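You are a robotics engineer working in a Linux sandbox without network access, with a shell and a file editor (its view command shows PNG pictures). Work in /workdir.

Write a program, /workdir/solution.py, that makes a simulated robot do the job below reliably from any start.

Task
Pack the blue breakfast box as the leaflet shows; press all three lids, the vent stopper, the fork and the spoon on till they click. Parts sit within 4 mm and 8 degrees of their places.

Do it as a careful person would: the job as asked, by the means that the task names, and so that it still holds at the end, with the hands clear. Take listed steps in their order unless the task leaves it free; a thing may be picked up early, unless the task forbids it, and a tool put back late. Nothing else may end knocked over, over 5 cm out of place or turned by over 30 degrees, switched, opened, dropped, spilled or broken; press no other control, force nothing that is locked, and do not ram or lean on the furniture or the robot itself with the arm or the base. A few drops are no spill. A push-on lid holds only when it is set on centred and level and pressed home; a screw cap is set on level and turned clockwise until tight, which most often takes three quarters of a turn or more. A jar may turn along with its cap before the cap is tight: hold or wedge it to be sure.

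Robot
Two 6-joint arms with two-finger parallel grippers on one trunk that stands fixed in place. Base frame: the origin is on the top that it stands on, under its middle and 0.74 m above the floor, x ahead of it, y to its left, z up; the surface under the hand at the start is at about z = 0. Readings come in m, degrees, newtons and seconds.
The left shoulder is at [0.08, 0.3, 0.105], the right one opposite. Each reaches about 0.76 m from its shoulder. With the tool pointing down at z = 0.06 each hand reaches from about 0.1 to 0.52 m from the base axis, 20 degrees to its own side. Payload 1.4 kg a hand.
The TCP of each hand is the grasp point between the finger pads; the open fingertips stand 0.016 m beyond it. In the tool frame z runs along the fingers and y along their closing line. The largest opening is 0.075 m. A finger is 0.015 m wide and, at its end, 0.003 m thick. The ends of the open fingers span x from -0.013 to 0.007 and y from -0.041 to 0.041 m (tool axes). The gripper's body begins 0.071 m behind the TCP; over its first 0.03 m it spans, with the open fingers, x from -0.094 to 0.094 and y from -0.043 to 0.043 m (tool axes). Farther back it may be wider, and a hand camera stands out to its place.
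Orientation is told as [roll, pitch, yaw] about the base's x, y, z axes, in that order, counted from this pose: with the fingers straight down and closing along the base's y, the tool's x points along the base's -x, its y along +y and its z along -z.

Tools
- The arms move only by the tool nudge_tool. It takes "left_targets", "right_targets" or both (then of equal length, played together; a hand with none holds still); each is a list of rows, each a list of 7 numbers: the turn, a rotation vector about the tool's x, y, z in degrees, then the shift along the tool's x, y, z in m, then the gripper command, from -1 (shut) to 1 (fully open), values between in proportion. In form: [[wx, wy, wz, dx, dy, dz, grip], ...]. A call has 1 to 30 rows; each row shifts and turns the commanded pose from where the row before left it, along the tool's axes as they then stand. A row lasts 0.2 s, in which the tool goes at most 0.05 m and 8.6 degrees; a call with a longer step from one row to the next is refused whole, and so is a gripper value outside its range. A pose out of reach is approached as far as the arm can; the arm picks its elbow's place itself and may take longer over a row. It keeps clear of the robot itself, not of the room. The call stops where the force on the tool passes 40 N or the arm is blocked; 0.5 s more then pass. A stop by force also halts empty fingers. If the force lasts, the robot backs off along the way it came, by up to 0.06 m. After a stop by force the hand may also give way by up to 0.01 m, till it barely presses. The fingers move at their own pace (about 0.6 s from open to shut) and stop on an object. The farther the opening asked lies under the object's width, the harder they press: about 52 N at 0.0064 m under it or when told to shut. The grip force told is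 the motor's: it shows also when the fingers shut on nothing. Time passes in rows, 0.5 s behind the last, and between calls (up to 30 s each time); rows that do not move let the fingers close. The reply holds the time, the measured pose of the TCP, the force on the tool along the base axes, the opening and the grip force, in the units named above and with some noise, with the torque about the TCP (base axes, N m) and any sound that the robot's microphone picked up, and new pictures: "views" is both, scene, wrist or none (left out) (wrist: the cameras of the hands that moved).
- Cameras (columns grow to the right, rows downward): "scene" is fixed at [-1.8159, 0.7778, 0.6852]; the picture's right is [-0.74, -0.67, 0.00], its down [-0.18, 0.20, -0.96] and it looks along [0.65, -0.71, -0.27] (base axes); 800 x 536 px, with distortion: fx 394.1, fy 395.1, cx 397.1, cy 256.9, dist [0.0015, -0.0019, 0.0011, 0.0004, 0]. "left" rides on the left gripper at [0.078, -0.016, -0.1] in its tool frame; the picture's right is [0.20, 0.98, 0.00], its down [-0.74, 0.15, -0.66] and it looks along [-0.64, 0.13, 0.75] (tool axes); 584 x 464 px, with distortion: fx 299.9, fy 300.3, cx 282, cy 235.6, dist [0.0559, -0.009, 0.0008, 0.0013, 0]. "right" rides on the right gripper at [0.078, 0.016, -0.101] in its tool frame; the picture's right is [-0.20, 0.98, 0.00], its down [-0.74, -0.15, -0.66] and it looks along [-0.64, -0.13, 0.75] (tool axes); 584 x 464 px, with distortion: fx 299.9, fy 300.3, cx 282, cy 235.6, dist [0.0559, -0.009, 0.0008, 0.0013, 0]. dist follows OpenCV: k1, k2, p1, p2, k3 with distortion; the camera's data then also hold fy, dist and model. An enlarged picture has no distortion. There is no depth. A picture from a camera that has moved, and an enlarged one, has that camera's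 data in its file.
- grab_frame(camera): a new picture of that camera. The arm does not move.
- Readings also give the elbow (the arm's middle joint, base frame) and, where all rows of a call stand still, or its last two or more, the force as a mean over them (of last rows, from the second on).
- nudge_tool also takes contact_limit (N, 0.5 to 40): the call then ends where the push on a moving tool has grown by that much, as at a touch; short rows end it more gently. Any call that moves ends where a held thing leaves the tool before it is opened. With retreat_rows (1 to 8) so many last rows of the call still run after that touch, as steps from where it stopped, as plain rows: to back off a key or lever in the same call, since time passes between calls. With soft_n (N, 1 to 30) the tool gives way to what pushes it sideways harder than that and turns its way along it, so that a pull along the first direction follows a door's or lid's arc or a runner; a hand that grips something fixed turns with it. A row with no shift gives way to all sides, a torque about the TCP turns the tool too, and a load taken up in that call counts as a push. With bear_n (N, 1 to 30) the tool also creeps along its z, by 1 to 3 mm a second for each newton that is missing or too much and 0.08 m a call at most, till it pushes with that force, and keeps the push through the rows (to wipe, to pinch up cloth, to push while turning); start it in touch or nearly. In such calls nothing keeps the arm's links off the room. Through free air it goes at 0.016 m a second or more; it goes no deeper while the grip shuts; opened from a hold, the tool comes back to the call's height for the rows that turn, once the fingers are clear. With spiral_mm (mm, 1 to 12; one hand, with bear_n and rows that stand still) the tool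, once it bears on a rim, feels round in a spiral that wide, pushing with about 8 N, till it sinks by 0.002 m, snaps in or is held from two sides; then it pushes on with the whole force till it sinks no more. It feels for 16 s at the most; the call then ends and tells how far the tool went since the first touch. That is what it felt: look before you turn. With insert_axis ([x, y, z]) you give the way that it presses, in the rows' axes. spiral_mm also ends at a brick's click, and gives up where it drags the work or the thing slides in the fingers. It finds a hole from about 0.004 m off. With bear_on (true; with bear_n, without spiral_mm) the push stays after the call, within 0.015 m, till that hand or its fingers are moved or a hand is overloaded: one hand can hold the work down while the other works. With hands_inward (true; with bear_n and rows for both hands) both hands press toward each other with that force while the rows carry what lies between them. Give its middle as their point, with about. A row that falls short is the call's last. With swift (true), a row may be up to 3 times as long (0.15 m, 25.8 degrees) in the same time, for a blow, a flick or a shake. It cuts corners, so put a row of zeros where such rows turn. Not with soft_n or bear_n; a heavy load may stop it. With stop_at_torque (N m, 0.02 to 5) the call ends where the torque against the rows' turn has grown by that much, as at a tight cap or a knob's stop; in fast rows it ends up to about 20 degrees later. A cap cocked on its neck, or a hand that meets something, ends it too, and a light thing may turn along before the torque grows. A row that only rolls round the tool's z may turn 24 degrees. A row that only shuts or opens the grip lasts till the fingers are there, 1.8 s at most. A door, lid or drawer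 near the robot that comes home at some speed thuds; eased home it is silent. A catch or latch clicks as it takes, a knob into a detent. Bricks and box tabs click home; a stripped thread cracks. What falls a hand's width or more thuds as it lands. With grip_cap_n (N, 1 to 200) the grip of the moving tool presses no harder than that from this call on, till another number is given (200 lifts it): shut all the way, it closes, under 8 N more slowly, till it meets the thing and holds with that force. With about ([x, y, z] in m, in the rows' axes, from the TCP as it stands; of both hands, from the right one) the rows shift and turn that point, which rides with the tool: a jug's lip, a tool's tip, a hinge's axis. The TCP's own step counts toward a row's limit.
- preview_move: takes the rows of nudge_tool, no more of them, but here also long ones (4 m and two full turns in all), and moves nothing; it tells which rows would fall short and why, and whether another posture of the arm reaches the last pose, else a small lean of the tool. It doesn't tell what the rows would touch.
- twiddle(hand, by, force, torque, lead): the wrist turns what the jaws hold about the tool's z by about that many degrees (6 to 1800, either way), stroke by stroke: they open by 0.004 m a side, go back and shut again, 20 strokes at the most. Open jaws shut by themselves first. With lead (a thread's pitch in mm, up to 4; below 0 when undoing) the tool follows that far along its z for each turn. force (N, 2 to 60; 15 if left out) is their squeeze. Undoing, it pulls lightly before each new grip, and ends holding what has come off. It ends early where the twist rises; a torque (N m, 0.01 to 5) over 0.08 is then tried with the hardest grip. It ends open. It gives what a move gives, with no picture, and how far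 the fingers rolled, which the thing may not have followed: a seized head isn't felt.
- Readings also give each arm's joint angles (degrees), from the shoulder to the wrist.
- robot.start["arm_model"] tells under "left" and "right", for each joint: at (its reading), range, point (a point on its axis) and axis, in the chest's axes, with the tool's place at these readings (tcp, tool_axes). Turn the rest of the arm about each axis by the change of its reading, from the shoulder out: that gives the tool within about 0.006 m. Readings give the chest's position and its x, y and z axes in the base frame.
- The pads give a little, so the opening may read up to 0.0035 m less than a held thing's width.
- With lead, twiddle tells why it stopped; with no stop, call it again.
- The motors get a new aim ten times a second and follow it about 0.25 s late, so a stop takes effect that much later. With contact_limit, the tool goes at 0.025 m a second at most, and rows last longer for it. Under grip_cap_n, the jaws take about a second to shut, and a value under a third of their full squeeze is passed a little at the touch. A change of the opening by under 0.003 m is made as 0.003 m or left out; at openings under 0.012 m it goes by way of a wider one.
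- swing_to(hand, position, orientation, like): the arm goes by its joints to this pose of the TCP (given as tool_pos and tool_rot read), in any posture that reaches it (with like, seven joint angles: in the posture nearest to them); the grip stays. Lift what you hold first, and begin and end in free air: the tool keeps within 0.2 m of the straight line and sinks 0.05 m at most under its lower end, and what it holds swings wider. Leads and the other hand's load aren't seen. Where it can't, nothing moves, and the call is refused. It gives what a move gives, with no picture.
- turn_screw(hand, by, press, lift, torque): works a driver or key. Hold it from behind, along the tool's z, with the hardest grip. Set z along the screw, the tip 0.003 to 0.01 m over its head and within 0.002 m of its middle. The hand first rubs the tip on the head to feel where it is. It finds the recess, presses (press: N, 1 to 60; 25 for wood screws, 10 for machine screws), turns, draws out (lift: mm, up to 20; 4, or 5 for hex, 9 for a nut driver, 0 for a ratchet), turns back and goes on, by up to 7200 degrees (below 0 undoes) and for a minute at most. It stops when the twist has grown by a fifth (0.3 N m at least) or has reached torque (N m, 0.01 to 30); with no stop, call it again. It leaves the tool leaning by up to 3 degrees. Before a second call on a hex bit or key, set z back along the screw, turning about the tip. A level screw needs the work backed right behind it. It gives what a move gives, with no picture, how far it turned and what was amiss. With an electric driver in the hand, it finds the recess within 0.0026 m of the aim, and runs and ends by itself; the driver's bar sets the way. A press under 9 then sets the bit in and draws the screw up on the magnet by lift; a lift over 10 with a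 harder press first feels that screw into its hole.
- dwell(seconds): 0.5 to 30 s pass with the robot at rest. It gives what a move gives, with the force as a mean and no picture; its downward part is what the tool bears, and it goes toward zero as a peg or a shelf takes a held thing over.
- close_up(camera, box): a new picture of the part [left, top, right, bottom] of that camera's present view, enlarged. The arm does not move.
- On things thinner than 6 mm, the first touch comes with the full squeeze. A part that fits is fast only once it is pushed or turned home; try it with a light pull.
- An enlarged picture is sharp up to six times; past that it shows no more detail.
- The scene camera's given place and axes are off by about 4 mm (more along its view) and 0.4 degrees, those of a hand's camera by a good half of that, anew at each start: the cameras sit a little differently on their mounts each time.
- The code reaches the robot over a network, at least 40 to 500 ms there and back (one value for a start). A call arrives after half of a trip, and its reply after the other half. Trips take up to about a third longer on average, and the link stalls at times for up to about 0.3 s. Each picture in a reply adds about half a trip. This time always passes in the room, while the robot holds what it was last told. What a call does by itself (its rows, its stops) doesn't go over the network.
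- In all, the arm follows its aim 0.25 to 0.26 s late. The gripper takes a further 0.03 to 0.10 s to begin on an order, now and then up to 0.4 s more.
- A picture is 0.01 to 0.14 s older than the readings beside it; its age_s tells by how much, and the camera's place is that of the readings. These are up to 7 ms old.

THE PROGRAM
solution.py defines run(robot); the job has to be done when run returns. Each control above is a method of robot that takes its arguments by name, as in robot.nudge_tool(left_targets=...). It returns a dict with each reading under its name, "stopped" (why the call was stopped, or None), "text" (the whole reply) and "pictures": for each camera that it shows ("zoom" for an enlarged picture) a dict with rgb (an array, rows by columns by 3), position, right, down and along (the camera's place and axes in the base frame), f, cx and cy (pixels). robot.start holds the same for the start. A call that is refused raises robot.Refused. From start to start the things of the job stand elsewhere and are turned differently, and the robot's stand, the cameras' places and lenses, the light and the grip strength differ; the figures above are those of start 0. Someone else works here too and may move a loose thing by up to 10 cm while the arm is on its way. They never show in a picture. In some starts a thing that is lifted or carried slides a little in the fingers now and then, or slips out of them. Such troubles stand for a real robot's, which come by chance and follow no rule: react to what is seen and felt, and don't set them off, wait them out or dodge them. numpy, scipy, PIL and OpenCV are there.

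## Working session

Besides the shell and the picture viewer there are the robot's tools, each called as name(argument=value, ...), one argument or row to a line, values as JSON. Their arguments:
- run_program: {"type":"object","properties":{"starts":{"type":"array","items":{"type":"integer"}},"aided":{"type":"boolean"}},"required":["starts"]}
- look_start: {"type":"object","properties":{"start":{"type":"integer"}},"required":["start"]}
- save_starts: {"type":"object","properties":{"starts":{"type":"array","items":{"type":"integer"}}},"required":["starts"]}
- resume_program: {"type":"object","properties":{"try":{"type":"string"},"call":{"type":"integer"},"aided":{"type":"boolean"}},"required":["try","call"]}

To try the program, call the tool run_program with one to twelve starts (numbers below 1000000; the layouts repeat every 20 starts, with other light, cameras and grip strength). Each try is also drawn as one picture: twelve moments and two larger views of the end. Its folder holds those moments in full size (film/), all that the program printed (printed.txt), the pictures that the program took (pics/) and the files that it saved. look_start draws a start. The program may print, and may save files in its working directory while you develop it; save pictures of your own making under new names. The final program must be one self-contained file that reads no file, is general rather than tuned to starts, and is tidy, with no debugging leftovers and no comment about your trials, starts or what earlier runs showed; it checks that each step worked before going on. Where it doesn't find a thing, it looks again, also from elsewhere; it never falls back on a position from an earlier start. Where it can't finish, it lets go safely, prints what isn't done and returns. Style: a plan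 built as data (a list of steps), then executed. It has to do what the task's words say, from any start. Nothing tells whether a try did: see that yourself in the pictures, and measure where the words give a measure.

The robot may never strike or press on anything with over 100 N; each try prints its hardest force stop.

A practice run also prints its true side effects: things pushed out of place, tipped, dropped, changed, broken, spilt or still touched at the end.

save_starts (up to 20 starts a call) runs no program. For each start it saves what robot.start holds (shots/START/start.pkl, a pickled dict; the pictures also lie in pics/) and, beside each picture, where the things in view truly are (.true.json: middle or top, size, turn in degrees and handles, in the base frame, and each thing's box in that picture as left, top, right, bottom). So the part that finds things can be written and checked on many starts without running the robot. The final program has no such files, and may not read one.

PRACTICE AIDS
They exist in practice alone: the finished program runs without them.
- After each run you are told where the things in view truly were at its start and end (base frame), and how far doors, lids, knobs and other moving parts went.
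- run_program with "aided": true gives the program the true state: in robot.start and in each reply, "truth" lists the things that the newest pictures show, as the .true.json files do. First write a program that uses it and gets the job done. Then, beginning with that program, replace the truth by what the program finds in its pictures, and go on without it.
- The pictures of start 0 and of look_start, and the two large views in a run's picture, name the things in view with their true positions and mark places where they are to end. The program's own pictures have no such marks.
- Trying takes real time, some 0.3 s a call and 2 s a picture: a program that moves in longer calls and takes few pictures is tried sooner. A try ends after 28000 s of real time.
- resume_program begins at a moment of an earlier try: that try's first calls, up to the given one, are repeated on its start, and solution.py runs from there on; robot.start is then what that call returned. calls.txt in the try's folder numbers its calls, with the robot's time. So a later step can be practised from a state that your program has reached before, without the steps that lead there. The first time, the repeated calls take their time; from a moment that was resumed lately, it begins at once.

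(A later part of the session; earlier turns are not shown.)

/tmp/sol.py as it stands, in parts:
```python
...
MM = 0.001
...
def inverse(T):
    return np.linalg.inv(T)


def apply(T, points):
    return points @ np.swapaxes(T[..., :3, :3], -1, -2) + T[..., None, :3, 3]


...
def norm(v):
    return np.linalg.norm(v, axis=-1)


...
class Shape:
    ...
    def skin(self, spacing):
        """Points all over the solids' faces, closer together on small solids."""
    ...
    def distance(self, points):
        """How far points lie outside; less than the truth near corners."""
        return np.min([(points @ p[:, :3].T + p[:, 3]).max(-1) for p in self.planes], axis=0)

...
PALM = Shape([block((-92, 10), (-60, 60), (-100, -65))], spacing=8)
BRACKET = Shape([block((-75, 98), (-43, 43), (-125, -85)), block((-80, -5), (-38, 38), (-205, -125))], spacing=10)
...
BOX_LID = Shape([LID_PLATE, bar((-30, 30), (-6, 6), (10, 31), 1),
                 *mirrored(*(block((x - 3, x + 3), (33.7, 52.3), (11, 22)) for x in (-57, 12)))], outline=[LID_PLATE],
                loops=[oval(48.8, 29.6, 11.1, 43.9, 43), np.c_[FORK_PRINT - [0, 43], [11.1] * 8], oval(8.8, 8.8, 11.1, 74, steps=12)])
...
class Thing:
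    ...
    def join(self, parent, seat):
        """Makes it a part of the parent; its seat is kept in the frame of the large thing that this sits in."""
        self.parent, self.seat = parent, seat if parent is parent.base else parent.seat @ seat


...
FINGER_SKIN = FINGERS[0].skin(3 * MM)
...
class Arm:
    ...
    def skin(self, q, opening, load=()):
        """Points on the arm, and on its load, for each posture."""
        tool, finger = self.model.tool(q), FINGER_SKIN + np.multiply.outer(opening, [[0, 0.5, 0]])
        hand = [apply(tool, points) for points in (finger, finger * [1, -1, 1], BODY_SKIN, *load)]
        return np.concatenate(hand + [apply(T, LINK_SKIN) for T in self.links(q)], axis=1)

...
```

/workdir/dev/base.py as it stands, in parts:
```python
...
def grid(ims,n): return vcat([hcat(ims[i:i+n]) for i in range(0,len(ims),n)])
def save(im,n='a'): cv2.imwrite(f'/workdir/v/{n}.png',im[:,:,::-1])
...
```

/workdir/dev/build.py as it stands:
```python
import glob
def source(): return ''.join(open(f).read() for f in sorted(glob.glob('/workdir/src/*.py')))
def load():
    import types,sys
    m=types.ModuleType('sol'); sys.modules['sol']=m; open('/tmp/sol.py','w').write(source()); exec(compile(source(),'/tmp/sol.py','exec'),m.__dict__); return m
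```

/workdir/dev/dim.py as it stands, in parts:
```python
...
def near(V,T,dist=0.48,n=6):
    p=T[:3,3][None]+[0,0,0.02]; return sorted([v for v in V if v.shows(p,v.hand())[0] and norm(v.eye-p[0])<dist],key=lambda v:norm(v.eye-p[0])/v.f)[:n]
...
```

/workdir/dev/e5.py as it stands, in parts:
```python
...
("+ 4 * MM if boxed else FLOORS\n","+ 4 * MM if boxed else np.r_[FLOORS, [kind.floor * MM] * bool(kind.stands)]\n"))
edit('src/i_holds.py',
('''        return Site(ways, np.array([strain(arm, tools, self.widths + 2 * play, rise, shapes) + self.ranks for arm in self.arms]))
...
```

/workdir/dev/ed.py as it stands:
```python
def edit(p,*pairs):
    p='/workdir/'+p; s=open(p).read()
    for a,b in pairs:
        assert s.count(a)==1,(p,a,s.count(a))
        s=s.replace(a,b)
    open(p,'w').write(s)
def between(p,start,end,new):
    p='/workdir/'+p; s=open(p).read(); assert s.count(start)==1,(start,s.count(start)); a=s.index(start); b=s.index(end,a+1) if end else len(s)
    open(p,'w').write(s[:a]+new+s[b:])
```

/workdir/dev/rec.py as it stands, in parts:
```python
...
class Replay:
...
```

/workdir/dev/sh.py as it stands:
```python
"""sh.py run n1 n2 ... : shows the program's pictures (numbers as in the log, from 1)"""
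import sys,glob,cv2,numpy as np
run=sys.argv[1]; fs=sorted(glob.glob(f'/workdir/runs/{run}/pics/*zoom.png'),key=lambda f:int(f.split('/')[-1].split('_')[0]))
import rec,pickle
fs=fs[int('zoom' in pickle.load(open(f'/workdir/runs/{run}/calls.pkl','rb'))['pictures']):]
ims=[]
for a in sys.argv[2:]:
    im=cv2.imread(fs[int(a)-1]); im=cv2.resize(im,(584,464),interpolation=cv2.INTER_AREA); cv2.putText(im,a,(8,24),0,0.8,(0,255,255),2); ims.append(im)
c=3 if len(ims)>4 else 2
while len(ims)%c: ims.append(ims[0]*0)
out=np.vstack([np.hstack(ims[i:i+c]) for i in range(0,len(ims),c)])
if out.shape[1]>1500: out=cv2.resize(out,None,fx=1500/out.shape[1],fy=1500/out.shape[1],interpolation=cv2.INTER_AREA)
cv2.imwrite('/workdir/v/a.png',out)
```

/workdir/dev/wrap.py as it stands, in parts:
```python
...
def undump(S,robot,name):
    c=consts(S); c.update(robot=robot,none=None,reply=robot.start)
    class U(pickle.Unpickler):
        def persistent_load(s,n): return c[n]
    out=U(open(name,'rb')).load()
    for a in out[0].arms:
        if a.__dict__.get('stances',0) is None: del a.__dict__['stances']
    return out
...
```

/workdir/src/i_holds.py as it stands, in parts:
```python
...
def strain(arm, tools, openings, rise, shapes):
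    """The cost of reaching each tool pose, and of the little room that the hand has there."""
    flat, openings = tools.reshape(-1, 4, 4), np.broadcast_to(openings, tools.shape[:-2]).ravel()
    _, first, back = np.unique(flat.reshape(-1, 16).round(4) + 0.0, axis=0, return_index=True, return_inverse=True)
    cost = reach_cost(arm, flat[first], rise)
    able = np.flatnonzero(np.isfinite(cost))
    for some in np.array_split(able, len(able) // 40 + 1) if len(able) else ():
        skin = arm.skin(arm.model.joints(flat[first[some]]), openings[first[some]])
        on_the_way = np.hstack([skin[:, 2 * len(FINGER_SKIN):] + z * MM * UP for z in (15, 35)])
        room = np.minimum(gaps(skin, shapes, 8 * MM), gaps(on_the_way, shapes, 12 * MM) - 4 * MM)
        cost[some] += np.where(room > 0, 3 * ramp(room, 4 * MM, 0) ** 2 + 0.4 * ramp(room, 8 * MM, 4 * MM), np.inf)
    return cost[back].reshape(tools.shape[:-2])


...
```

```bash
cd /workdir; ls runs | tail -5; ./lg 076_start135 | head -120; cat solution.py | head -40; cat dev/rp.py
```

```text
075_start147
075_start154
075_start164
076_start135
077_start115
['075_start135', '426', '1']
#0/0 STEP stopper
 .1 l n17 [169.1 529.4 221.5] F [-2 -3 -3] w74.9 g0 
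 .3 r n19 [244 -137.1 123.5] F [3 0 1] w74.9 g0 
 .5 r n26 [198.1 -106.2 109.1] F [-0 -2 -2] w74.9 g0 
 .7 r n7 [233.4 -40.6 150.7] F [-1 -4 -3] w74.9 g0 
#8/3 orient stopper 11.1 m0.46 s283 90 m0.90 s341 180 m0.35 s376
#8/3 carry stopper ('right', 16.6, 'relay', 10, 10)
 .9 r n21 [254.2 -78.6 84.2] F [2 2 1] w74.9 g0 
#10/4 sight stopper [0 0 0.2 -0.4 0.8 -0.1] m0.96 s112
 .11 r n5 grip=200 [254.1 -75.7 49.2] F [1 2 1] w29.7 g0 
#12/5 sight stopper [0 0 0.2 -0.2 0.4 -0.2] m0.96 s116
 .13 r n2 cont=15 [252.6 -77 41.4] F [0 -0 1] w29.7 g0 
 .14 r n4 cont=15 [252.8 -75.7 24.2] F [1 -0 1] w29.7 g0 
#14/5 down -0.113 [-0.3 0.2 -0.2 -0.4 0.1 0.2] [0 0 0]
 .15 r n1 [252.7 -76 23.9] F [0 -0 2] w16.8 g52 
 .16 r n1 [252.7 -76 23.9] F [-0 0 2] w16.8 g52 
 .17 r n6 [253.3 -75.2 81.3] F [0 0 -2] w16.8 g52 
 .18 r n21 [436.6 -167.8 79.9] F [-5 -1 -1] w16.8 g52 
 .19 r n9 cont=15 [437.5 -169 41.1] F [0 -0 1] w16.8 g51 
 .20 r n2 cont=15 [437.5 -169.1 34.8] F [-0 -0 1] w16.8 g52 
 .21 r n1 [437.3 -169.3 34.5] F [1 -0 2] w24.8 g0 
 .22 r n6 [439.1 -169.9 91.8] F [-1 -1 -3] w24.8 g0 
 .23 r n7 [398.3 -199.1 122.6] F [4 1 1] w74.9 g0 
 .25 r n21 [418.5 -147.2 110.9] F [-4 -4 -2] w74.9 g0 
 .27 r n15 [443.8 -126.4 120.5] F [-2 -2 -1] w74.9 g0 
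#28/8 orient stopper 16.5 m0.65 s285 90 m0.90 s300 168 m0.46 s364
#28/8 carry stopper ('right', 11.3, 'relay', 40, 50)
 .30 r n36 [426.9 -160.1 91 ] F [-4 -4 -1] w74.9 g0 
#31/9 sight stopper [0 0 0 -1.8 1.9 0] m1.00 s92
 .32 r n5 grip=200 [425.6 -157.3 51.4] F [2 1 1] w23.1 g0 
#33/10 sight stopper [0 0 -0.3 0.9 -0.6 0] m0.83 s75
 .34 r n2 cont=15 [425.2 -158.5 45.6] F [0 1 2] w23.1 g0 
 .35 r n4 cont=15 [428.7 -162.2 38.2] F [2 -3 13] w23.1 g0 
 .36 r n2 [429.2 -163.5 39.4] F [-3 -4 3] w23.1 g0 
#36/10 down 9.74 [-0.2 1.5 0.1 10.9 -0.7 -3.5] [0 0 0]
 .37 r n5 [430.7 -163.4 96.8] F [1 -0 -1] w23.1 g0 
#37/10 setback the fingers did not get round the stopper
#37/10 carry stopper ('right', 13.9, 'relay', 40, 50)
 .38 r n1 [424.1 -157.9 90.6] F [-1 -3 -1] w74.9 g0 
#39/11 sight stopper [0 0 0.1 -0.8 0.6 -0.1] m0.89 s91
 .40 r n5 grip=200 [425.2 -157.5 51.3] F [1 0 1] w22.8 g0 
#41/12 sight stopper [0 0 0 0.2 -0.3 0] m0.84 s75
 .42 r n2 cont=15 [425.1 -158 45.9] F [0 -1 2] w22.8 g0 
 .43 r n4 cont=15 [427.6 -162.8 42.7] F [1 -1 2] w22.8 g0 row 4 (right hand): changed by as much as was asked; the commanded pos 
 .44 r n2 [425.9 -158.8 39.4] F [-0 -6 4] w22.8 g0 
 .45 r n2 cont=15 [426.3 -158.2 36.3] F [1 -4 15] w22.8 g0 
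 .46 r n2 [426.8 -158.5 37.4] F [0 -4 8] w22.8 g0 
#46/12 down 7.75 [0.2 0.2 0 5.9 -1.3 -5.1] [0 0 0]
 .47 r n5 [425.4 -157.2 91.2] F [1 0 -1] w22.8 g0 
#47/12 setback the fingers did not get round the stopper
#47/12 carry stopper ('right', 14.3, 'relay', 0, 0)
 .49 r n31 [435.9 -165.8 94.9] F [-1 0 1] w74.6 g0 
#50/13 sight stopper [0 0 -0.5 1.8 -2 0.1] m0.87 s94
 .51 r n5 grip=200 [439 -165.8 60.4] F [-4 -1 1] w26.1 g0 
#52/14 sight stopper [0 0 -0.1 0.4 0.8 -0.2] m0.87 s93
 .53 r n2 cont=15 [439 -166.1 51.6] F [-5 -1 -1] w26.1 g0 
 .54 r n4 cont=15 [438.7 -167.3 35.6] F [1 -0 0] w26.1 g0 
#54/14 down 0.433 [0 -0.2 0.1 -0.5 -0.1 -0.4] [0 0 0]
 .55 r n1 [438.6 -167.8 35.2] F [1 -0 2] w16.8 g51 
 .56 r n1 [438.6 -167.8 35.2] F [-0 2 2] w16.8 g52 
 .57 r n6 [439.4 -167.4 93.6] F [-1 0 -2] w16.8 g52 
 .59 r n48 [364.9 -171.3 78.6] F [3 1 2] w16.8 g52 
 .60 r n9 cont=15 [365.5 -170.8 40.8] F [-2 -2 1] w16.8 g52 
 .61 r n2 cont=15 [364.6 -170.1 33 ] F [1 1 3] w16.8 g52 
 .62 r n1 [364.2 -170.3 32.7] F [1 1 3] w26.7 g0 
 .63 r n6 [365.6 -169.2 89.3] F [-3 -1 -2] w26.7 g0 
 .64 r n9 [298.2 -145.6 130.8] F [2 3 1] w74.9 g0 
 .66 r n18 [374.2 -242 135.4] F [2 1 1] w74.9 g0 
 .69 r n39 [355.3 -126.6 121.1] F [-3 -3 -2] w74.9 g0 
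#70/17 orient stopper 0.000758 m0.53 s280 90 m0.87 s302 180 m0.47 s378
#70/17 carry stopper ('right', 11.9, 'relay', 40, 50)
 .71 r n12 [366.5 -185.1 95.4] F [2 -0 -0] w74.9 g0 
#72/18 sight stopper [0 0 -0.2 0.8 -2 -0.1] m1.00 s92
 .73 r n5 grip=200 [366.7 -186.8 58.6] F [0 -0 2] w22.4 g0 
#74/19 sight stopper [0 0 0.2 0.7 -0.5 -0.2] m0.90 s73
 .75 r n2 cont=15 [367.7 -187.6 51.4] F [0 0 1] w22.4 g0 
 .76 r n4 cont=15 [367.9 -187.7 35.7] F [-0 -0 2] w22.4 g0 
#76/19 down 0.373 [-0.2 0.1 -0.4 0.2 0.5 -0.3] [0 0 0]
 .77 r n1 [367.5 -187.5 35.3] F [-1 -0 1] w16.2 g52 
 .78 r n1 [367.5 -187.5 35.3] F [0 0 0] w16.2 g52 
 .79 r n6 [367.9 -187.3 93.9] F [0 -1 -3] w16.2 g52 
 .81 r n38 [410.5 -209.2 77.6] F [-3 -2 -1] w16.2 g52 
 .82 r n9 cont=15 [411 -208 36.7] F [0 0 1] w16.2 g52 
 .83 r n1 cont=15 [411 -208.4 31.6] F [-1 -1 0] w16.2 g52 
 .84 r n1 [411.4 -209 31.2] F [2 1 -1] w28.4 g0 
 .85 r n5 [412.5 -208.9 91.4] F [-0 -1 -2] w28.4 g0 
 .86 r n7 [407 -166.2 116.8] F [3 2 1] w74.9 g0 
 .88 r n12 [352.5 -284.6 110.4] F [4 -2 2] w74.9 g0 
 .90 r n25 [388.1 -265.6 121.7] F [-2 0 -1] w74.9 g0 
#91/22 orient stopper 0.00149 m0.99 s282 90 m0.54 s278 180 m0.73 s363
#91/22 carry stopper ('right', 1.3, '', 0, 0)
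 .92 r n19 [417.1 -220.3 97.3] F [-3 -1 -2] w74.9 g0 
#93/23 sight stopper [0 0 0 -0.7 1.6 0] m0.99 s105
 .94 r n6 grip=200 [415.1 -220.1 56.7] F [1 -0 1] w31.4 g0 
#95/24 sight stopper [0 0 -0.1 0.6 -0.5 0] m0.97 s98
 .96 r n2 cont=15 [416.6 -219.9 48.5] F [1 1 1] w31.4 g0 
 .97 r n3 cont=15 [416 -219.6 37.5] F [0 -1 1] w31.4 g0 
#97/24 down 0.914 [-0.2 0.1 -0.3 0.4 0.2 -0.9] [0 0 0]
 .98 r n1 [415.8 -219.5 37.2] F [-0 0 2] w16.5 g52 
 .99 r n1 [415.8 -219.5 37.2] F [0 0 2] w16.5 g52 
 .100 r n6 [416.8 -219.9 96 ] F [1 0 -1] w16.5 g52 
 .102 r n35 [310.7 -2 123.6] F [2 2 0] w16.5 g52 
 .103 l n15 [210.7 178.2 259.1] F [1 2 3] w74.9 g0 
 .104 r n1 [310.5 -2.1 123.6] F [2 2 -0] w16.5 g52 
#105/25 sight box lid [-0.1 0 0.3 -0.2 3.4 0.6] m0.93 s463
#106/26 watcher box lid [0.3 -0.1 0.5 0.7 1.4 -1.5] m0.97 s1134
#106/26 held stopper [0 -0.5 0 -0.7 0.2 1.4] m0.92 s97
#106/26 sight box lid [0 0 0 0 0.1 0] m0.96 s1597
#106/26 at est(76.9 0.5 99.3 0) true(76.5 0.3 101 0 t0)
 .107 r n3 cont=15 [309.9 -1.4 114.6] F [2 1 1] w16.5 g52 
 .108 r n4 cont=15 [310.3 0.1 99.1] F [1 0 1] w16.5 g52 
#109/27 sight box lid [0 0.1 -0.1 0.7 -0.1 -0.1] m0.93 s431
#110/28 watcher box lid [0.2 0.1 0.4 1.2 1.4 -1.7] m0.97 s1093
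#110/28 held stopper [0 -0.9 0 0.1 0.1 0.3] m0.95 s97
#110/28 sight box lid [0 0 0 0.1 0 -0.2] m0.96 s1523
#110/28 at est(74.6 -0.6 74.8 0) true(74.7 -0.9 76 0 t1)
 .111 r n1 cont=15 [311.1 -0.3 97.6] F [0 1 1] w16.5 g52 
 .112 r n1 cont=15 [309.8 0.1 92.3] F [2 2 0] w16.5 g52 
 .113 r n2 cont=15 [311.1 -0.4 86.9] F [0 1 2] w16.5 g52 
import sys; sys.path.insert(0,'/workdir/dev')
from wrap import run
"""Replays a run from one of its saved states."""
from base import *
import wrap as W_
def replay(run,state,stop,out=sys.stdout):
    run='/workdir/runs/'+run; robot=rec.Replay(run,stop); robot.n=state; robot.npic=sum(1 for c in robot.calls[:state] if isinstance(c[2],dict) and c[2].get('pictures'))
    robot.start=next(c[2] for c in robot.calls[:state][::-1] if c[0]=='nudge_tool')
    W_.hook(S,robot,out,False); packer,i=W_.undump(S,robot,f'{run}/state_{state}.pkl')
    robot.arms=packer.arms
    return robot,packer,i
def go(packer,i):
    try:
        for step in PLAN[i:]: packer.do(step)
    except (rec.End,DeadEnd) as e: print('end',e)
```

```bash
cd /workdir; ls runs/076_start135 runs/076_start135/film | head -50; cat dev/wrap.py; cat dev/rec.py
```

```text
runs/076_start135:
calls.pkl
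calls.txt
film
film.png
log.txt
pics
printed.txt
solution.py
source.py
state_0.pkl

runs/076_start135/film:
00_0s.png
01_42s.png
02_99s.png
03_143s.png
04_183s.png
05_270s.png
06_344s.png
07_481s.png
08_600s.png
09_827s.png
10_1015s.png
11_1195s.png
"""Runs the built program with a log."""
import os; os.environ['OMP_NUM_THREADS']=os.environ['OPENBLAS_NUM_THREADS']='1'
import sys,time,traceback,pickle,numpy as np,cv2
cv2.setNumThreads(1)
import build,rec
np.set_printoptions(precision=1,suppress=True,linewidth=200)
NAMES={'box':'breakfast box','first sandwich':'sandwich','second sandwich':'sandwich','red pot':'red dip pot','green pot':'green dip pot','stopper':'vent stopper'}
def consts(S):
    out={n:v for n,v in vars(S).items() if isinstance(v,S.Shape)}; out.update({'K'+n:k for n,k in S.KINDS.items()}); return out
def dump(S,packer,robot,name):
    ids={id(v):n for n,v in consts(S).items()}; ids[id(robot)]='robot'
    class P(pickle.Pickler):
        def persistent_id(s,o):
            if isinstance(o,S.View): return 'none'
            if isinstance(o,tuple) and len(o)==2 and isinstance(o[1],np.ndarray) and o[1].size>1e5 and o[1].ndim==3: return 'none'
            if isinstance(o,dict) and 'pictures' in o: return 'reply'
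            return ids.get(id(o))
    P(open(name,'wb')).dump(packer)
def undump(S,robot,name):
    c=consts(S); c.update(robot=robot,none=None,reply=robot.start)
    class U(pickle.Unpickler):
        def persistent_load(s,n): return c[n]
    out=U(open(name,'rb')).load()
    for a in out[0].arms:
        if a.__dict__.get('stances',0) is None: del a.__dict__['stances']
    return out
def hook(S,robot,f,states=True):
    U=np.r_[[S.DEG]*3,[S.MM]*3]
    def fmt(w):
        if isinstance(w,S.Guess): return 'm%.2f s%.0f'%(w.match,w.seen*1000)
        if isinstance(w,np.ndarray) and w.shape==(6,): return '['+' '.join('%.1f'%x for x in w/U)+']'
        if isinstance(w,float): return '%.3g'%w
        if isinstance(w,tuple) and w and w[0]=='truth': return versus(*w[1:])
        return str(w)
    def true(thing,T):
        c=[t for t in robot.truth or [] if t['name'].endswith(NAMES.get(thing.name,thing.name))]
        return min(c,key=lambda t:S.norm(np.array(t['centre'])-T[:3,3])) if c else None
    def versus(thing,T,box):
        M=T@S.shift(*thing.kind.shape.middle); e=S.inverse(box.pose)@M; per=thing.kind.period
        out='est(%.1f %.1f %.1f %.1f)'%(*e[:3,3]*1000,S.wrap(S.yaw_of(e),per/1.999)/S.DEG if per else 0)
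        a,b=true(thing,M),true(box,box.pose)
        if a and b:
            y=b['yaw']*S.DEG; y+=np.pi*(abs(S.wrap(y-S.yaw_of(box.pose)))>2)
            p=S.apply(S.inverse(S.shift(*b['centre'])@S.shift(z=-0.028)@S.spin(2,y)),np.array(a['centre']))[0]*1000
            out+=' true(%.1f %.1f %.1f %.0f t%.0f)'%(*p,S.wrap(a['yaw']-b['yaw'],90) if per else 0,a['tilt'])
        return out
    def note(*w): print('#%d/%d'%(robot.n,robot.npic),*map(fmt,w),file=f,flush=True)
    S.note=note; send=S.Arm.send
    def logged(arm,rows,**o):
        r=send(arm,rows,**o); R=arm.reply; extra={k:v for k,v in R.items() if k not in('text','pictures','stopped','t','truth','stops so far') and not k.startswith(('left_','right_','chest','stopped in')) and 'joints allow' not in k and 'head pan' not in k}
        print('   .%d %s n%d'%(robot.n,arm.hand[0],len(rows)),' '.join('%s=%s'%(k[:4],v) for k,v in o.items() if k not in('touching','insert_axis')),np.array(arm.reading('tool_pos'))*1000,'F',np.array(arm.reading('ft_force')).round(),'w%.1f g%.0f'%(arm.reading('width')*1000,arm.reading('gripper_force')),(r or '').replace('stopped in ','').replace('the force on the tool ','')[:70],str(extra or '')[:300],file=f,flush=True)
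        return r
    S.Arm.send=logged
    do=S.Packer.do
    def saved(packer,step):
        note('STEP',step.part)
        if states: dump(S,(packer,S.PLAN.index(step)),robot,'state_%d.pkl'%robot.n)
        return do(packer,step)
    S.Packer.do=saved
def run(robot):
    S=build.load(); open('source.py','w').write(build.source()); robot=rec.Rec(robot); f=open('log.txt','w'); hook(S,robot,f)
    try:
        if robot.start['t']>1:
            def off(l):
                r=next(c[2] for c in rec.load('/workdir/runs/'+l[0])[1][:int(l[1])][::-1] if c[0]=='nudge_tool'); return sum(np.abs(np.subtract(r[k],robot.start[k])).sum() for k in ('left_tool_pos','right_tool_pos'))+abs(r['t']-robot.start['t'])*1e-3
            l=min((l.split() for l in open('/workdir/dev/resume.txt') if l.strip()),key=off); print(l,file=f)
            packer,i=undump(S,robot,'/workdir/runs/%s/state_%s.pkl'%(l[0],l[1]))
            if not hasattr(packer.world,'clutter'):
                W=packer.world; unknown=W.table*(1-W.bare)*(sum(S.footprint(*item) for item in W.shapes())==0); W.clutter=cv2.dilate(cv2.morphologyEx(unknown.astype(np.float32),cv2.MORPH_OPEN,np.ones((15,15))),np.ones((9,9)))
            S.PLAN[:]=S.PLAN[i:i+int(l[2])]; packer.survey=lambda:None
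            S.Packer.__new__=staticmethod(lambda *a:packer); S.Packer.__init__=lambda *a:None; S.Packer.survey=lambda s:None; del packer.survey
        S.run(robot)
    except Exception: traceback.print_exc(file=f); f.flush(); print(traceback.format_exc()[-300:])
"""Records the robot's replies so that a try can be replayed offline."""
import pickle,glob,cv2,numpy as np
def strip(r):
    r=dict(r); r['pictures']={c:{k:v for k,v in p.items() if k!='rgb'} for c,p in r.get('pictures',{}).items()}; return r
class Rec:
    def __init__(s,robot):
        s._r=robot; s.Refused=robot.Refused; s.start=robot.start; s.f=open('calls.pkl','wb'); pickle.dump(strip(robot.start),s.f); s.n=0; s.npic=0; s.truth=None
    def __getattr__(s,name):
        def call(**k):
            s.n+=1
            try: r=getattr(s._r,name)(**k)
            except s.Refused as e:
                pickle.dump((name,k,str(e)),s.f); s.f.flush(); raise
            if r.get('pictures'): s.npic+=1; s.truth=r.get('truth')
            pickle.dump((name,k,strip(r)),s.f); s.f.flush(); return r
        return call
def load(run):
    out=[]
    with open(run+'/calls.pkl','rb') as f:
        try:
            while True: out.append(pickle.load(f))
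        except (EOFError,pickle.UnpicklingError): pass
    files=sorted(glob.glob(run+'/pics/*_zoom.png'),key=lambda f:int(f.split('/')[-1].split('_')[0])); i=int('zoom' in out[0]['pictures'])
    for name,k,r in out[1:]:
        if isinstance(r,dict) and 'zoom' in r['pictures']:
            r['pictures']['zoom']['file']=files[i] if i<len(files) else None; i+=1
    return out[0],out[1:]
def withrgb(r):
    r=dict(r); r['pictures']={c:dict(p,rgb=cv2.imread(p['file'])[:,:,::-1].copy()) for c,p in r['pictures'].items()}; return r
class End(BaseException): pass
class Replay:
    class Refused(Exception): pass
    def __init__(s,run,stop=None):
        s.start,s.calls=load(run); s.n=0; s.npic=0; s.stop=stop; s.truth=None; s.arms=[]
    def __getattr__(s,name):
        def call(**k):
            if s.n>=len(s.calls) or (s.stop and s.n>=s.stop): raise End()
            if name=='nudge_tool' and s.calls[s.n][0]!=name: return withrgb(dict(next(c[2] for c in s.calls[:s.n][::-1] if c[0]==name),stopped=None))
            while name=='close_up' and s.calls[s.n][0]=='nudge_tool':
                for a in s.arms: a.reply=s.calls[s.n][2]
                s.n+=1
            if name=='nudge_tool':
                for a in s.arms: a.reply=s.calls[s.n][2]
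            nm,kk,r=s.calls[s.n]; s.n+=1
            if nm!=name: raise End(f'call {s.n}: {name} but recorded {nm}')
            if isinstance(r,str): raise s.Refused(r)
            if r.get('pictures'): s.npic+=1; s.truth=r.get('truth')
            return withrgb(r)
        return call
```

```bash
cd /workdir; ./py sh.py 076_start135 9 10 11 12; head -3 runs/076_start135/calls.txt; sed -n 30,50p runs/076_start135/calls.txt | cut -c1-200; cat dev/base.py
```

```text
1 4.6 s nudge_tool
2 4.9 s close_up
3 7.6 s nudge_tool
30 57.3 s close_up
31 59.6 s nudge_tool
32 59.9 s close_up
33 64.1 s nudge_tool
34 64.4 s close_up
35 92.1 s nudge_tool
36 98.9 s nudge_tool
37 100.9 s nudge_tool
38 101.2 s close_up
39 106.2 s nudge_tool
40 106.5 s close_up
41 112.2 s nudge_tool
42 112.5 s close_up
43 121.2 s nudge_tool
44 122.3 s nudge_tool
45 122.6 s close_up
46 124.5 s nudge_tool
47 124.7 s close_up
48 126.0 s nudge_tool
49 127.7 s nudge_tool
50 128.9 s nudge_tool
import os; os.environ['OMP_NUM_THREADS']=os.environ['OPENBLAS_NUM_THREADS']='1'
import sys,pickle,time,glob,json
import numpy as np,cv2
cv2.setNumThreads(1)
import build,rec; S=build.load()
from sol import *
np.set_printoptions(precision=2,suppress=True,linewidth=200)
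SURV=(0,1,2,3,4,5,6,8,9,10,13,15); HANDS=('left','right'); U6=np.r_[[DEG]*3,[MM]*3]
def hcat(ims):
    H=max(i.shape[0] for i in ims); return np.hstack([np.pad(i,((0,H-i.shape[0]),(0,4),(0,0))) for i in ims])
def vcat(ims):
    W=max(i.shape[1] for i in ims); return np.vstack([np.pad(i,((0,4),(0,W-i.shape[1]),(0,0))) for i in ims])
def grid(ims,n): return vcat([hcat(ims[i:i+n]) for i in range(0,len(ims),n)])
def save(im,n='a'): cv2.imwrite(f'/workdir/v/{n}.png',im[:,:,::-1])
def survey(s,redo=False):
    run=f'/workdir/runs/008_start{s}'; st,calls=rec.load(run); M={h:Model(st,h) for h in HANDS}
    V=[View(M[k['camera']],M[k['camera']].chain.solve(read_pose(p[2],k['camera'])),0.075,rec.withrgb(r)['pictures']['zoom']) for p,(n,k,r) in zip(calls,calls[1:]) if n=='close_up']
    if redo or not os.path.exists(run+'/cal.pkl'):
        t=time.time(); cnt=calibrate([V[:8],V[8:]]); print(s,cnt,'%.1fs'%(time.time()-t))
        pickle.dump(([(m.errors,m.wood) for m in M.values()],[v.camera for v in V]),open(run+'/cal.pkl','wb'))
    E,C=pickle.load(open(run+'/cal.pkl','rb'))
    for m,(e,w) in zip(M.values(),E): m.set(e); m.wood=w
    for v,c in zip(V,C): v.place(c)
    return M,V
def truth(s):
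    out={}
    for f in glob.glob(f'/workdir/shots/{s}/pics/*.true.json'):
        for t in json.load(open(f))['things']: out[(t['name'],tuple(t['centre']))]=t
    return list(out.values())
def draw(view,items,k=1,crop=None,screens=()):
    im=view.rgb; x0=y0=0
    if crop is not None:
        p=view.pixels(crop); x0,y0=np.clip(p.min(0)-8,0,view.size-10).astype(int); x1,y1=np.clip(p.max(0)+8,10,view.size).astype(int); im=im[y0:max(y1,y0+9),x0:max(x1,x0+9)]
        if k>20: k=k/max(im.shape[:2])
    im=cv2.resize(im,None,fx=k,fy=k,interpolation=cv2.INTER_CUBIC)
    for sh,T in items:
        i,o,outer=sh.edges(apply(inverse(T),view.eye)[0]); P=apply(T,sh.points[i]); ok=view.shows(P,list(screens))
        for p,u in zip((view.pixels(P[ok])-[x0,y0]+0.5)*k-0.5,outer[ok]): cv2.circle(im,(int(p[0]*8),int(p[1]*8)),7,(0,255,255) if u else (255,0,255),-1,cv2.LINE_AA,3)
    return im
def survey_of(run):
    run='/workdir/runs/'+run; st,calls=rec.load(run); M={h:Model(st,h) for h in HANDS}; calls=calls[:34]
    V=[View(M[k['camera']],M[k['camera']].chain.solve(read_pose(p[2],k['camera'])),0.075,rec.withrgb(r)['pictures']['zoom']) for p,(n,k,r) in zip(calls,calls[1:]) if n=='close_up'][:16]
    if not os.path.exists(run+'/cal.pkl'):
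        calibrate([V[:8],V[8:]]); pickle.dump(([(m.errors,m.wood) for m in M.values()],[v.camera for v in V]),open(run+'/cal.pkl','wb'))
    E,C=pickle.load(open(run+'/cal.pkl','rb'))
    for m,(e,w) in zip(M.values(),E): m.set(e); m.wood=w
    for v,c in zip(V,C): v.place(c); v.calibrated=True
    W=World(THINGS); W.fixtures=[(POLE,M['left'].foot)]+[(FOOT,m.foot@shift(*m.chain.base[:2])) for m in M.values()]
    return W,V
```

View /workdir/v/a.png

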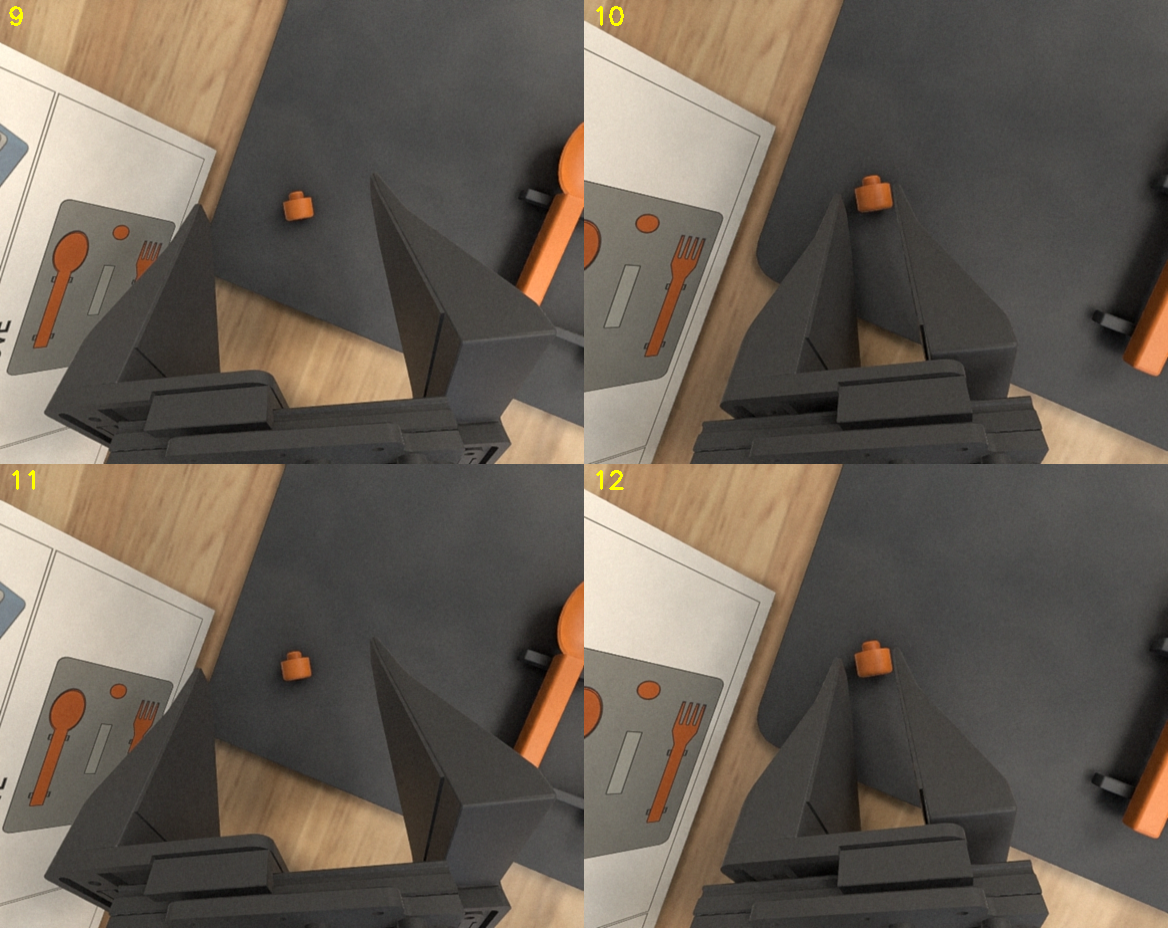

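```bash
cd /workdir; ./py - <<'EOF'
from base import *
import wrap as W_
run='/workdir/runs/076_start135'
robot=rec.Replay(run); 
packer,i=W_.undump(S,robot,run+'/state_0.pkl')
arm=packer.arms[1]; Wd=packer.world
for n in (34,35,36,42,43,44,45,46,76):
    arm.reply=robot.calls[n-1][2]
    T=arm.tool
    out=[]
    for name,pts in (('palm',PALM.skin(4*MM)),('bracket',BRACKET.skin(4*MM)),('finger',np.vstack([FINGER_SKIN+[0,0.0115,0],(FINGER_SKIN+[0,0.0115,0])*[1,-1,1]]))):
        P=apply(T,pts)
        for t in ('box lid','box'):
            th=Wd[t]; d=th.kind.shape.distance(apply(inverse(th.pose),P)); k=d.argmin()
            out.append('%s-%s %.1f at %s'%(name,t,d[k]*1000,(pts[k]*1000).round()))
    print(n,(T[:3,3]*1000).round(1),T[:3,2].round(2),T[:3,0].round(2)); print('   ',' | '.join(out))
    L=Wd['box lid']; lid=apply(inverse(T)@L.pose,BOX_LID.skin(3*MM)); near=lid[(np.abs(lid[:,1])<0.06)]
    k=np.argsort(norm(near-[-0.09,0,-0.1]))[:1]; print('    lid pt in tool',(near[k]*1000).round())
print(Wd['box lid'].pose)
EOF
```

```text
34 [ 429.1 -161.3   44.7] [ 0.3 -0.6 -0.8] [ 0.4 -0.7  0.6]
    palm-box lid 1.8 at [-92.  -5. -97.] | palm-box 4.2 at [-92.  -5. -97.] | bracket-box lid 12.5 at [-75.  -6. -96.] | bracket-box 14.0 at [-75.  -6. -96.] | finger-box lid 2.6 at [-98. -12. -85.] | finger-box 6.3 at [-98. -12. -85.]
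    lid pt in tool [[-93.  -1. -95.]]
35 [ 432.6 -164.9   37.3] [ 0.3 -0.6 -0.8] [ 0.4 -0.7  0.7]
    palm-box lid 0.8 at [ -92.   -5. -100.] | palm-box 6.2 at [ -92.    0. -100.] | bracket-box lid 11.2 at [ -75.   -6. -108.] | bracket-box 12.7 at [ -75.   -6. -108.] | finger-box lid 10.1 at [-98. -15. -85.] | finger-box 9.3 at [-98. -12. -85.]
    lid pt in tool [[ -92.    0. -104.]]
36 [ 433.1 -166.1   38.6] [ 0.3 -0.6 -0.8] [ 0.4 -0.7  0.7]
    palm-box lid 2.1 at [ -92.   -5. -100.] | palm-box 7.3 at [ -92.    0. -100.] | bracket-box lid 11.8 at [ -75.   -6. -108.] | bracket-box 13.3 at [ -75.   -6. -108.] | finger-box lid 9.5 at [-98. -12. -85.] | finger-box 10.4 at [-98. -12. -85.]
    lid pt in tool [[ -93.    0. -104.]]
42 [ 429.  -160.8   45.1] [ 0.3 -0.6 -0.8] [ 0.4 -0.7  0.6]
    palm-box lid 2.0 at [-92.  -5. -90.] | palm-box 3.8 at [-92.  -5. -97.] | bracket-box lid 12.8 at [-75.  -6. -96.] | bracket-box 14.4 at [-75.  -6. -96.] | finger-box lid 2.1 at [-98. -12. -85.] | finger-box 5.9 at [-98. -12. -85.]
    lid pt in tool [[-93.  -1. -95.]]
43 [ 431.6 -165.4   41.8] [ 0.3 -0.6 -0.7] [ 0.3 -0.7  0.7]
    palm-box lid 0.7 at [ -92.   -5. -100.] | palm-box 5.5 at [ -92.   -5. -100.] | bracket-box lid 11.8 at [ -75.   -6. -102.] | bracket-box 12.6 at [ -75.   -6. -102.] | finger-box lid 7.3 at [-98. -12. -85.] | finger-box 10.0 at [-98. -12. -85.]
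    lid pt in tool [[ -94.   -1. -101.]]
44 [ 429.8 -161.6   38.5] [ 0.3 -0.6 -0.8] [ 0.4 -0.7  0.7]
    palm-box lid -3.2 at [ -92.   -5. -100.] | palm-box 2.7 at [ -92.   -5. -100.] | bracket-box lid 9.6 at [ -75.   -6. -102.] | bracket-box 11.1 at [ -75.   -6. -102.] | finger-box lid 7.3 at [-98. -15. -85.] | finger-box 6.6 at [-98. -12. -85.]
    lid pt in tool [[-91.  -1. -99.]]
45 [ 430.2 -161.    35.4] [ 0.3 -0.6 -0.8] [ 0.4 -0.7  0.7]
    palm-box lid -3.5 at [ -92.   -5. -100.] | palm-box 2.6 at [ -92.   -5. -100.] | bracket-box lid 8.0 at [ -75.   -6. -102.] | bracket-box 11.0 at [ -75.   -6. -102.] | finger-box lid 9.5 at [-91. -15. -85.] | finger-box 6.1 at [-98. -12. -85.]
    lid pt in tool [[ -89.   -0. -101.]]
46 [ 430.7 -161.3   36.5] [ 0.3 -0.6 -0.8] [ 0.4 -0.7  0.7]
    palm-box lid -3.0 at [ -92.   -5. -100.] | palm-box 2.8 at [ -92.    0. -100.] | bracket-box lid 8.4 at [ -75.   -6. -102.] | bracket-box 11.4 at [ -75.   -6. -102.] | finger-box lid 8.9 at [-98. -19. -85.] | finger-box 6.5 at [-98. -12. -85.]
    lid pt in tool [[ -90.   -0. -100.]]
76 [ 367.3 -187.8   29. ] [ 0.   0.7 -0.8] [-0.   0.8  0.6]
    palm-box lid 176.1 at [ 10.  -9. -65.] | palm-box 125.1 at [ 10. -34. -65.] | bracket-box lid 121.7 at [ 98.  -6. -85.] | bracket-box 94.9 at [ 86. -25. -85.] | finger-box lid 127.2 at [  7. -12.  16.] | finger-box 97.2 at [  7. -14.  16.]
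    lid pt in tool [[121.  -1.  77.]]
[[-0.1  1.  -0.   0.3]
 [-1.  -0.1 -0.   0.1]
 [-0.   0.   1.   0. ]
 [ 0.   0.   0.   1. ]]
```

```bash
cd /workdir; ./py - <<'EOF'
from base import *
im=cv2.imread('/workdir/start0/pics/000_scene.png'); print(im.shape)
ims=[cv2.imread(f)[:,:,::-1] for f in sorted(glob.glob('/workdir/runs/076_start135/film/*.png'))]
print(ims[0].shape)
save(grid(ims[-2:],2))
EOF
```

```text
(536, 800, 3)
(400, 640, 3)
```

View /workdir/v/a.png

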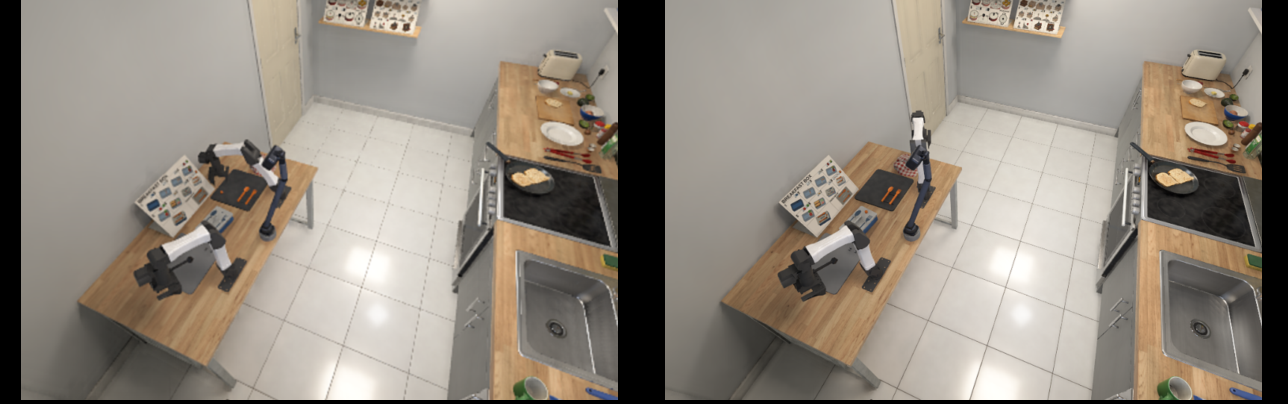

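```bash
cd /workdir; ./py - <<'EOF'
from ed import *
edit('src/i_holds.py',("for z in (15, 35)])","for z in (6, 13, 22, 35)])"))
EOF
cmp solution.py dev/stub.py
```

```text
(no output)
```

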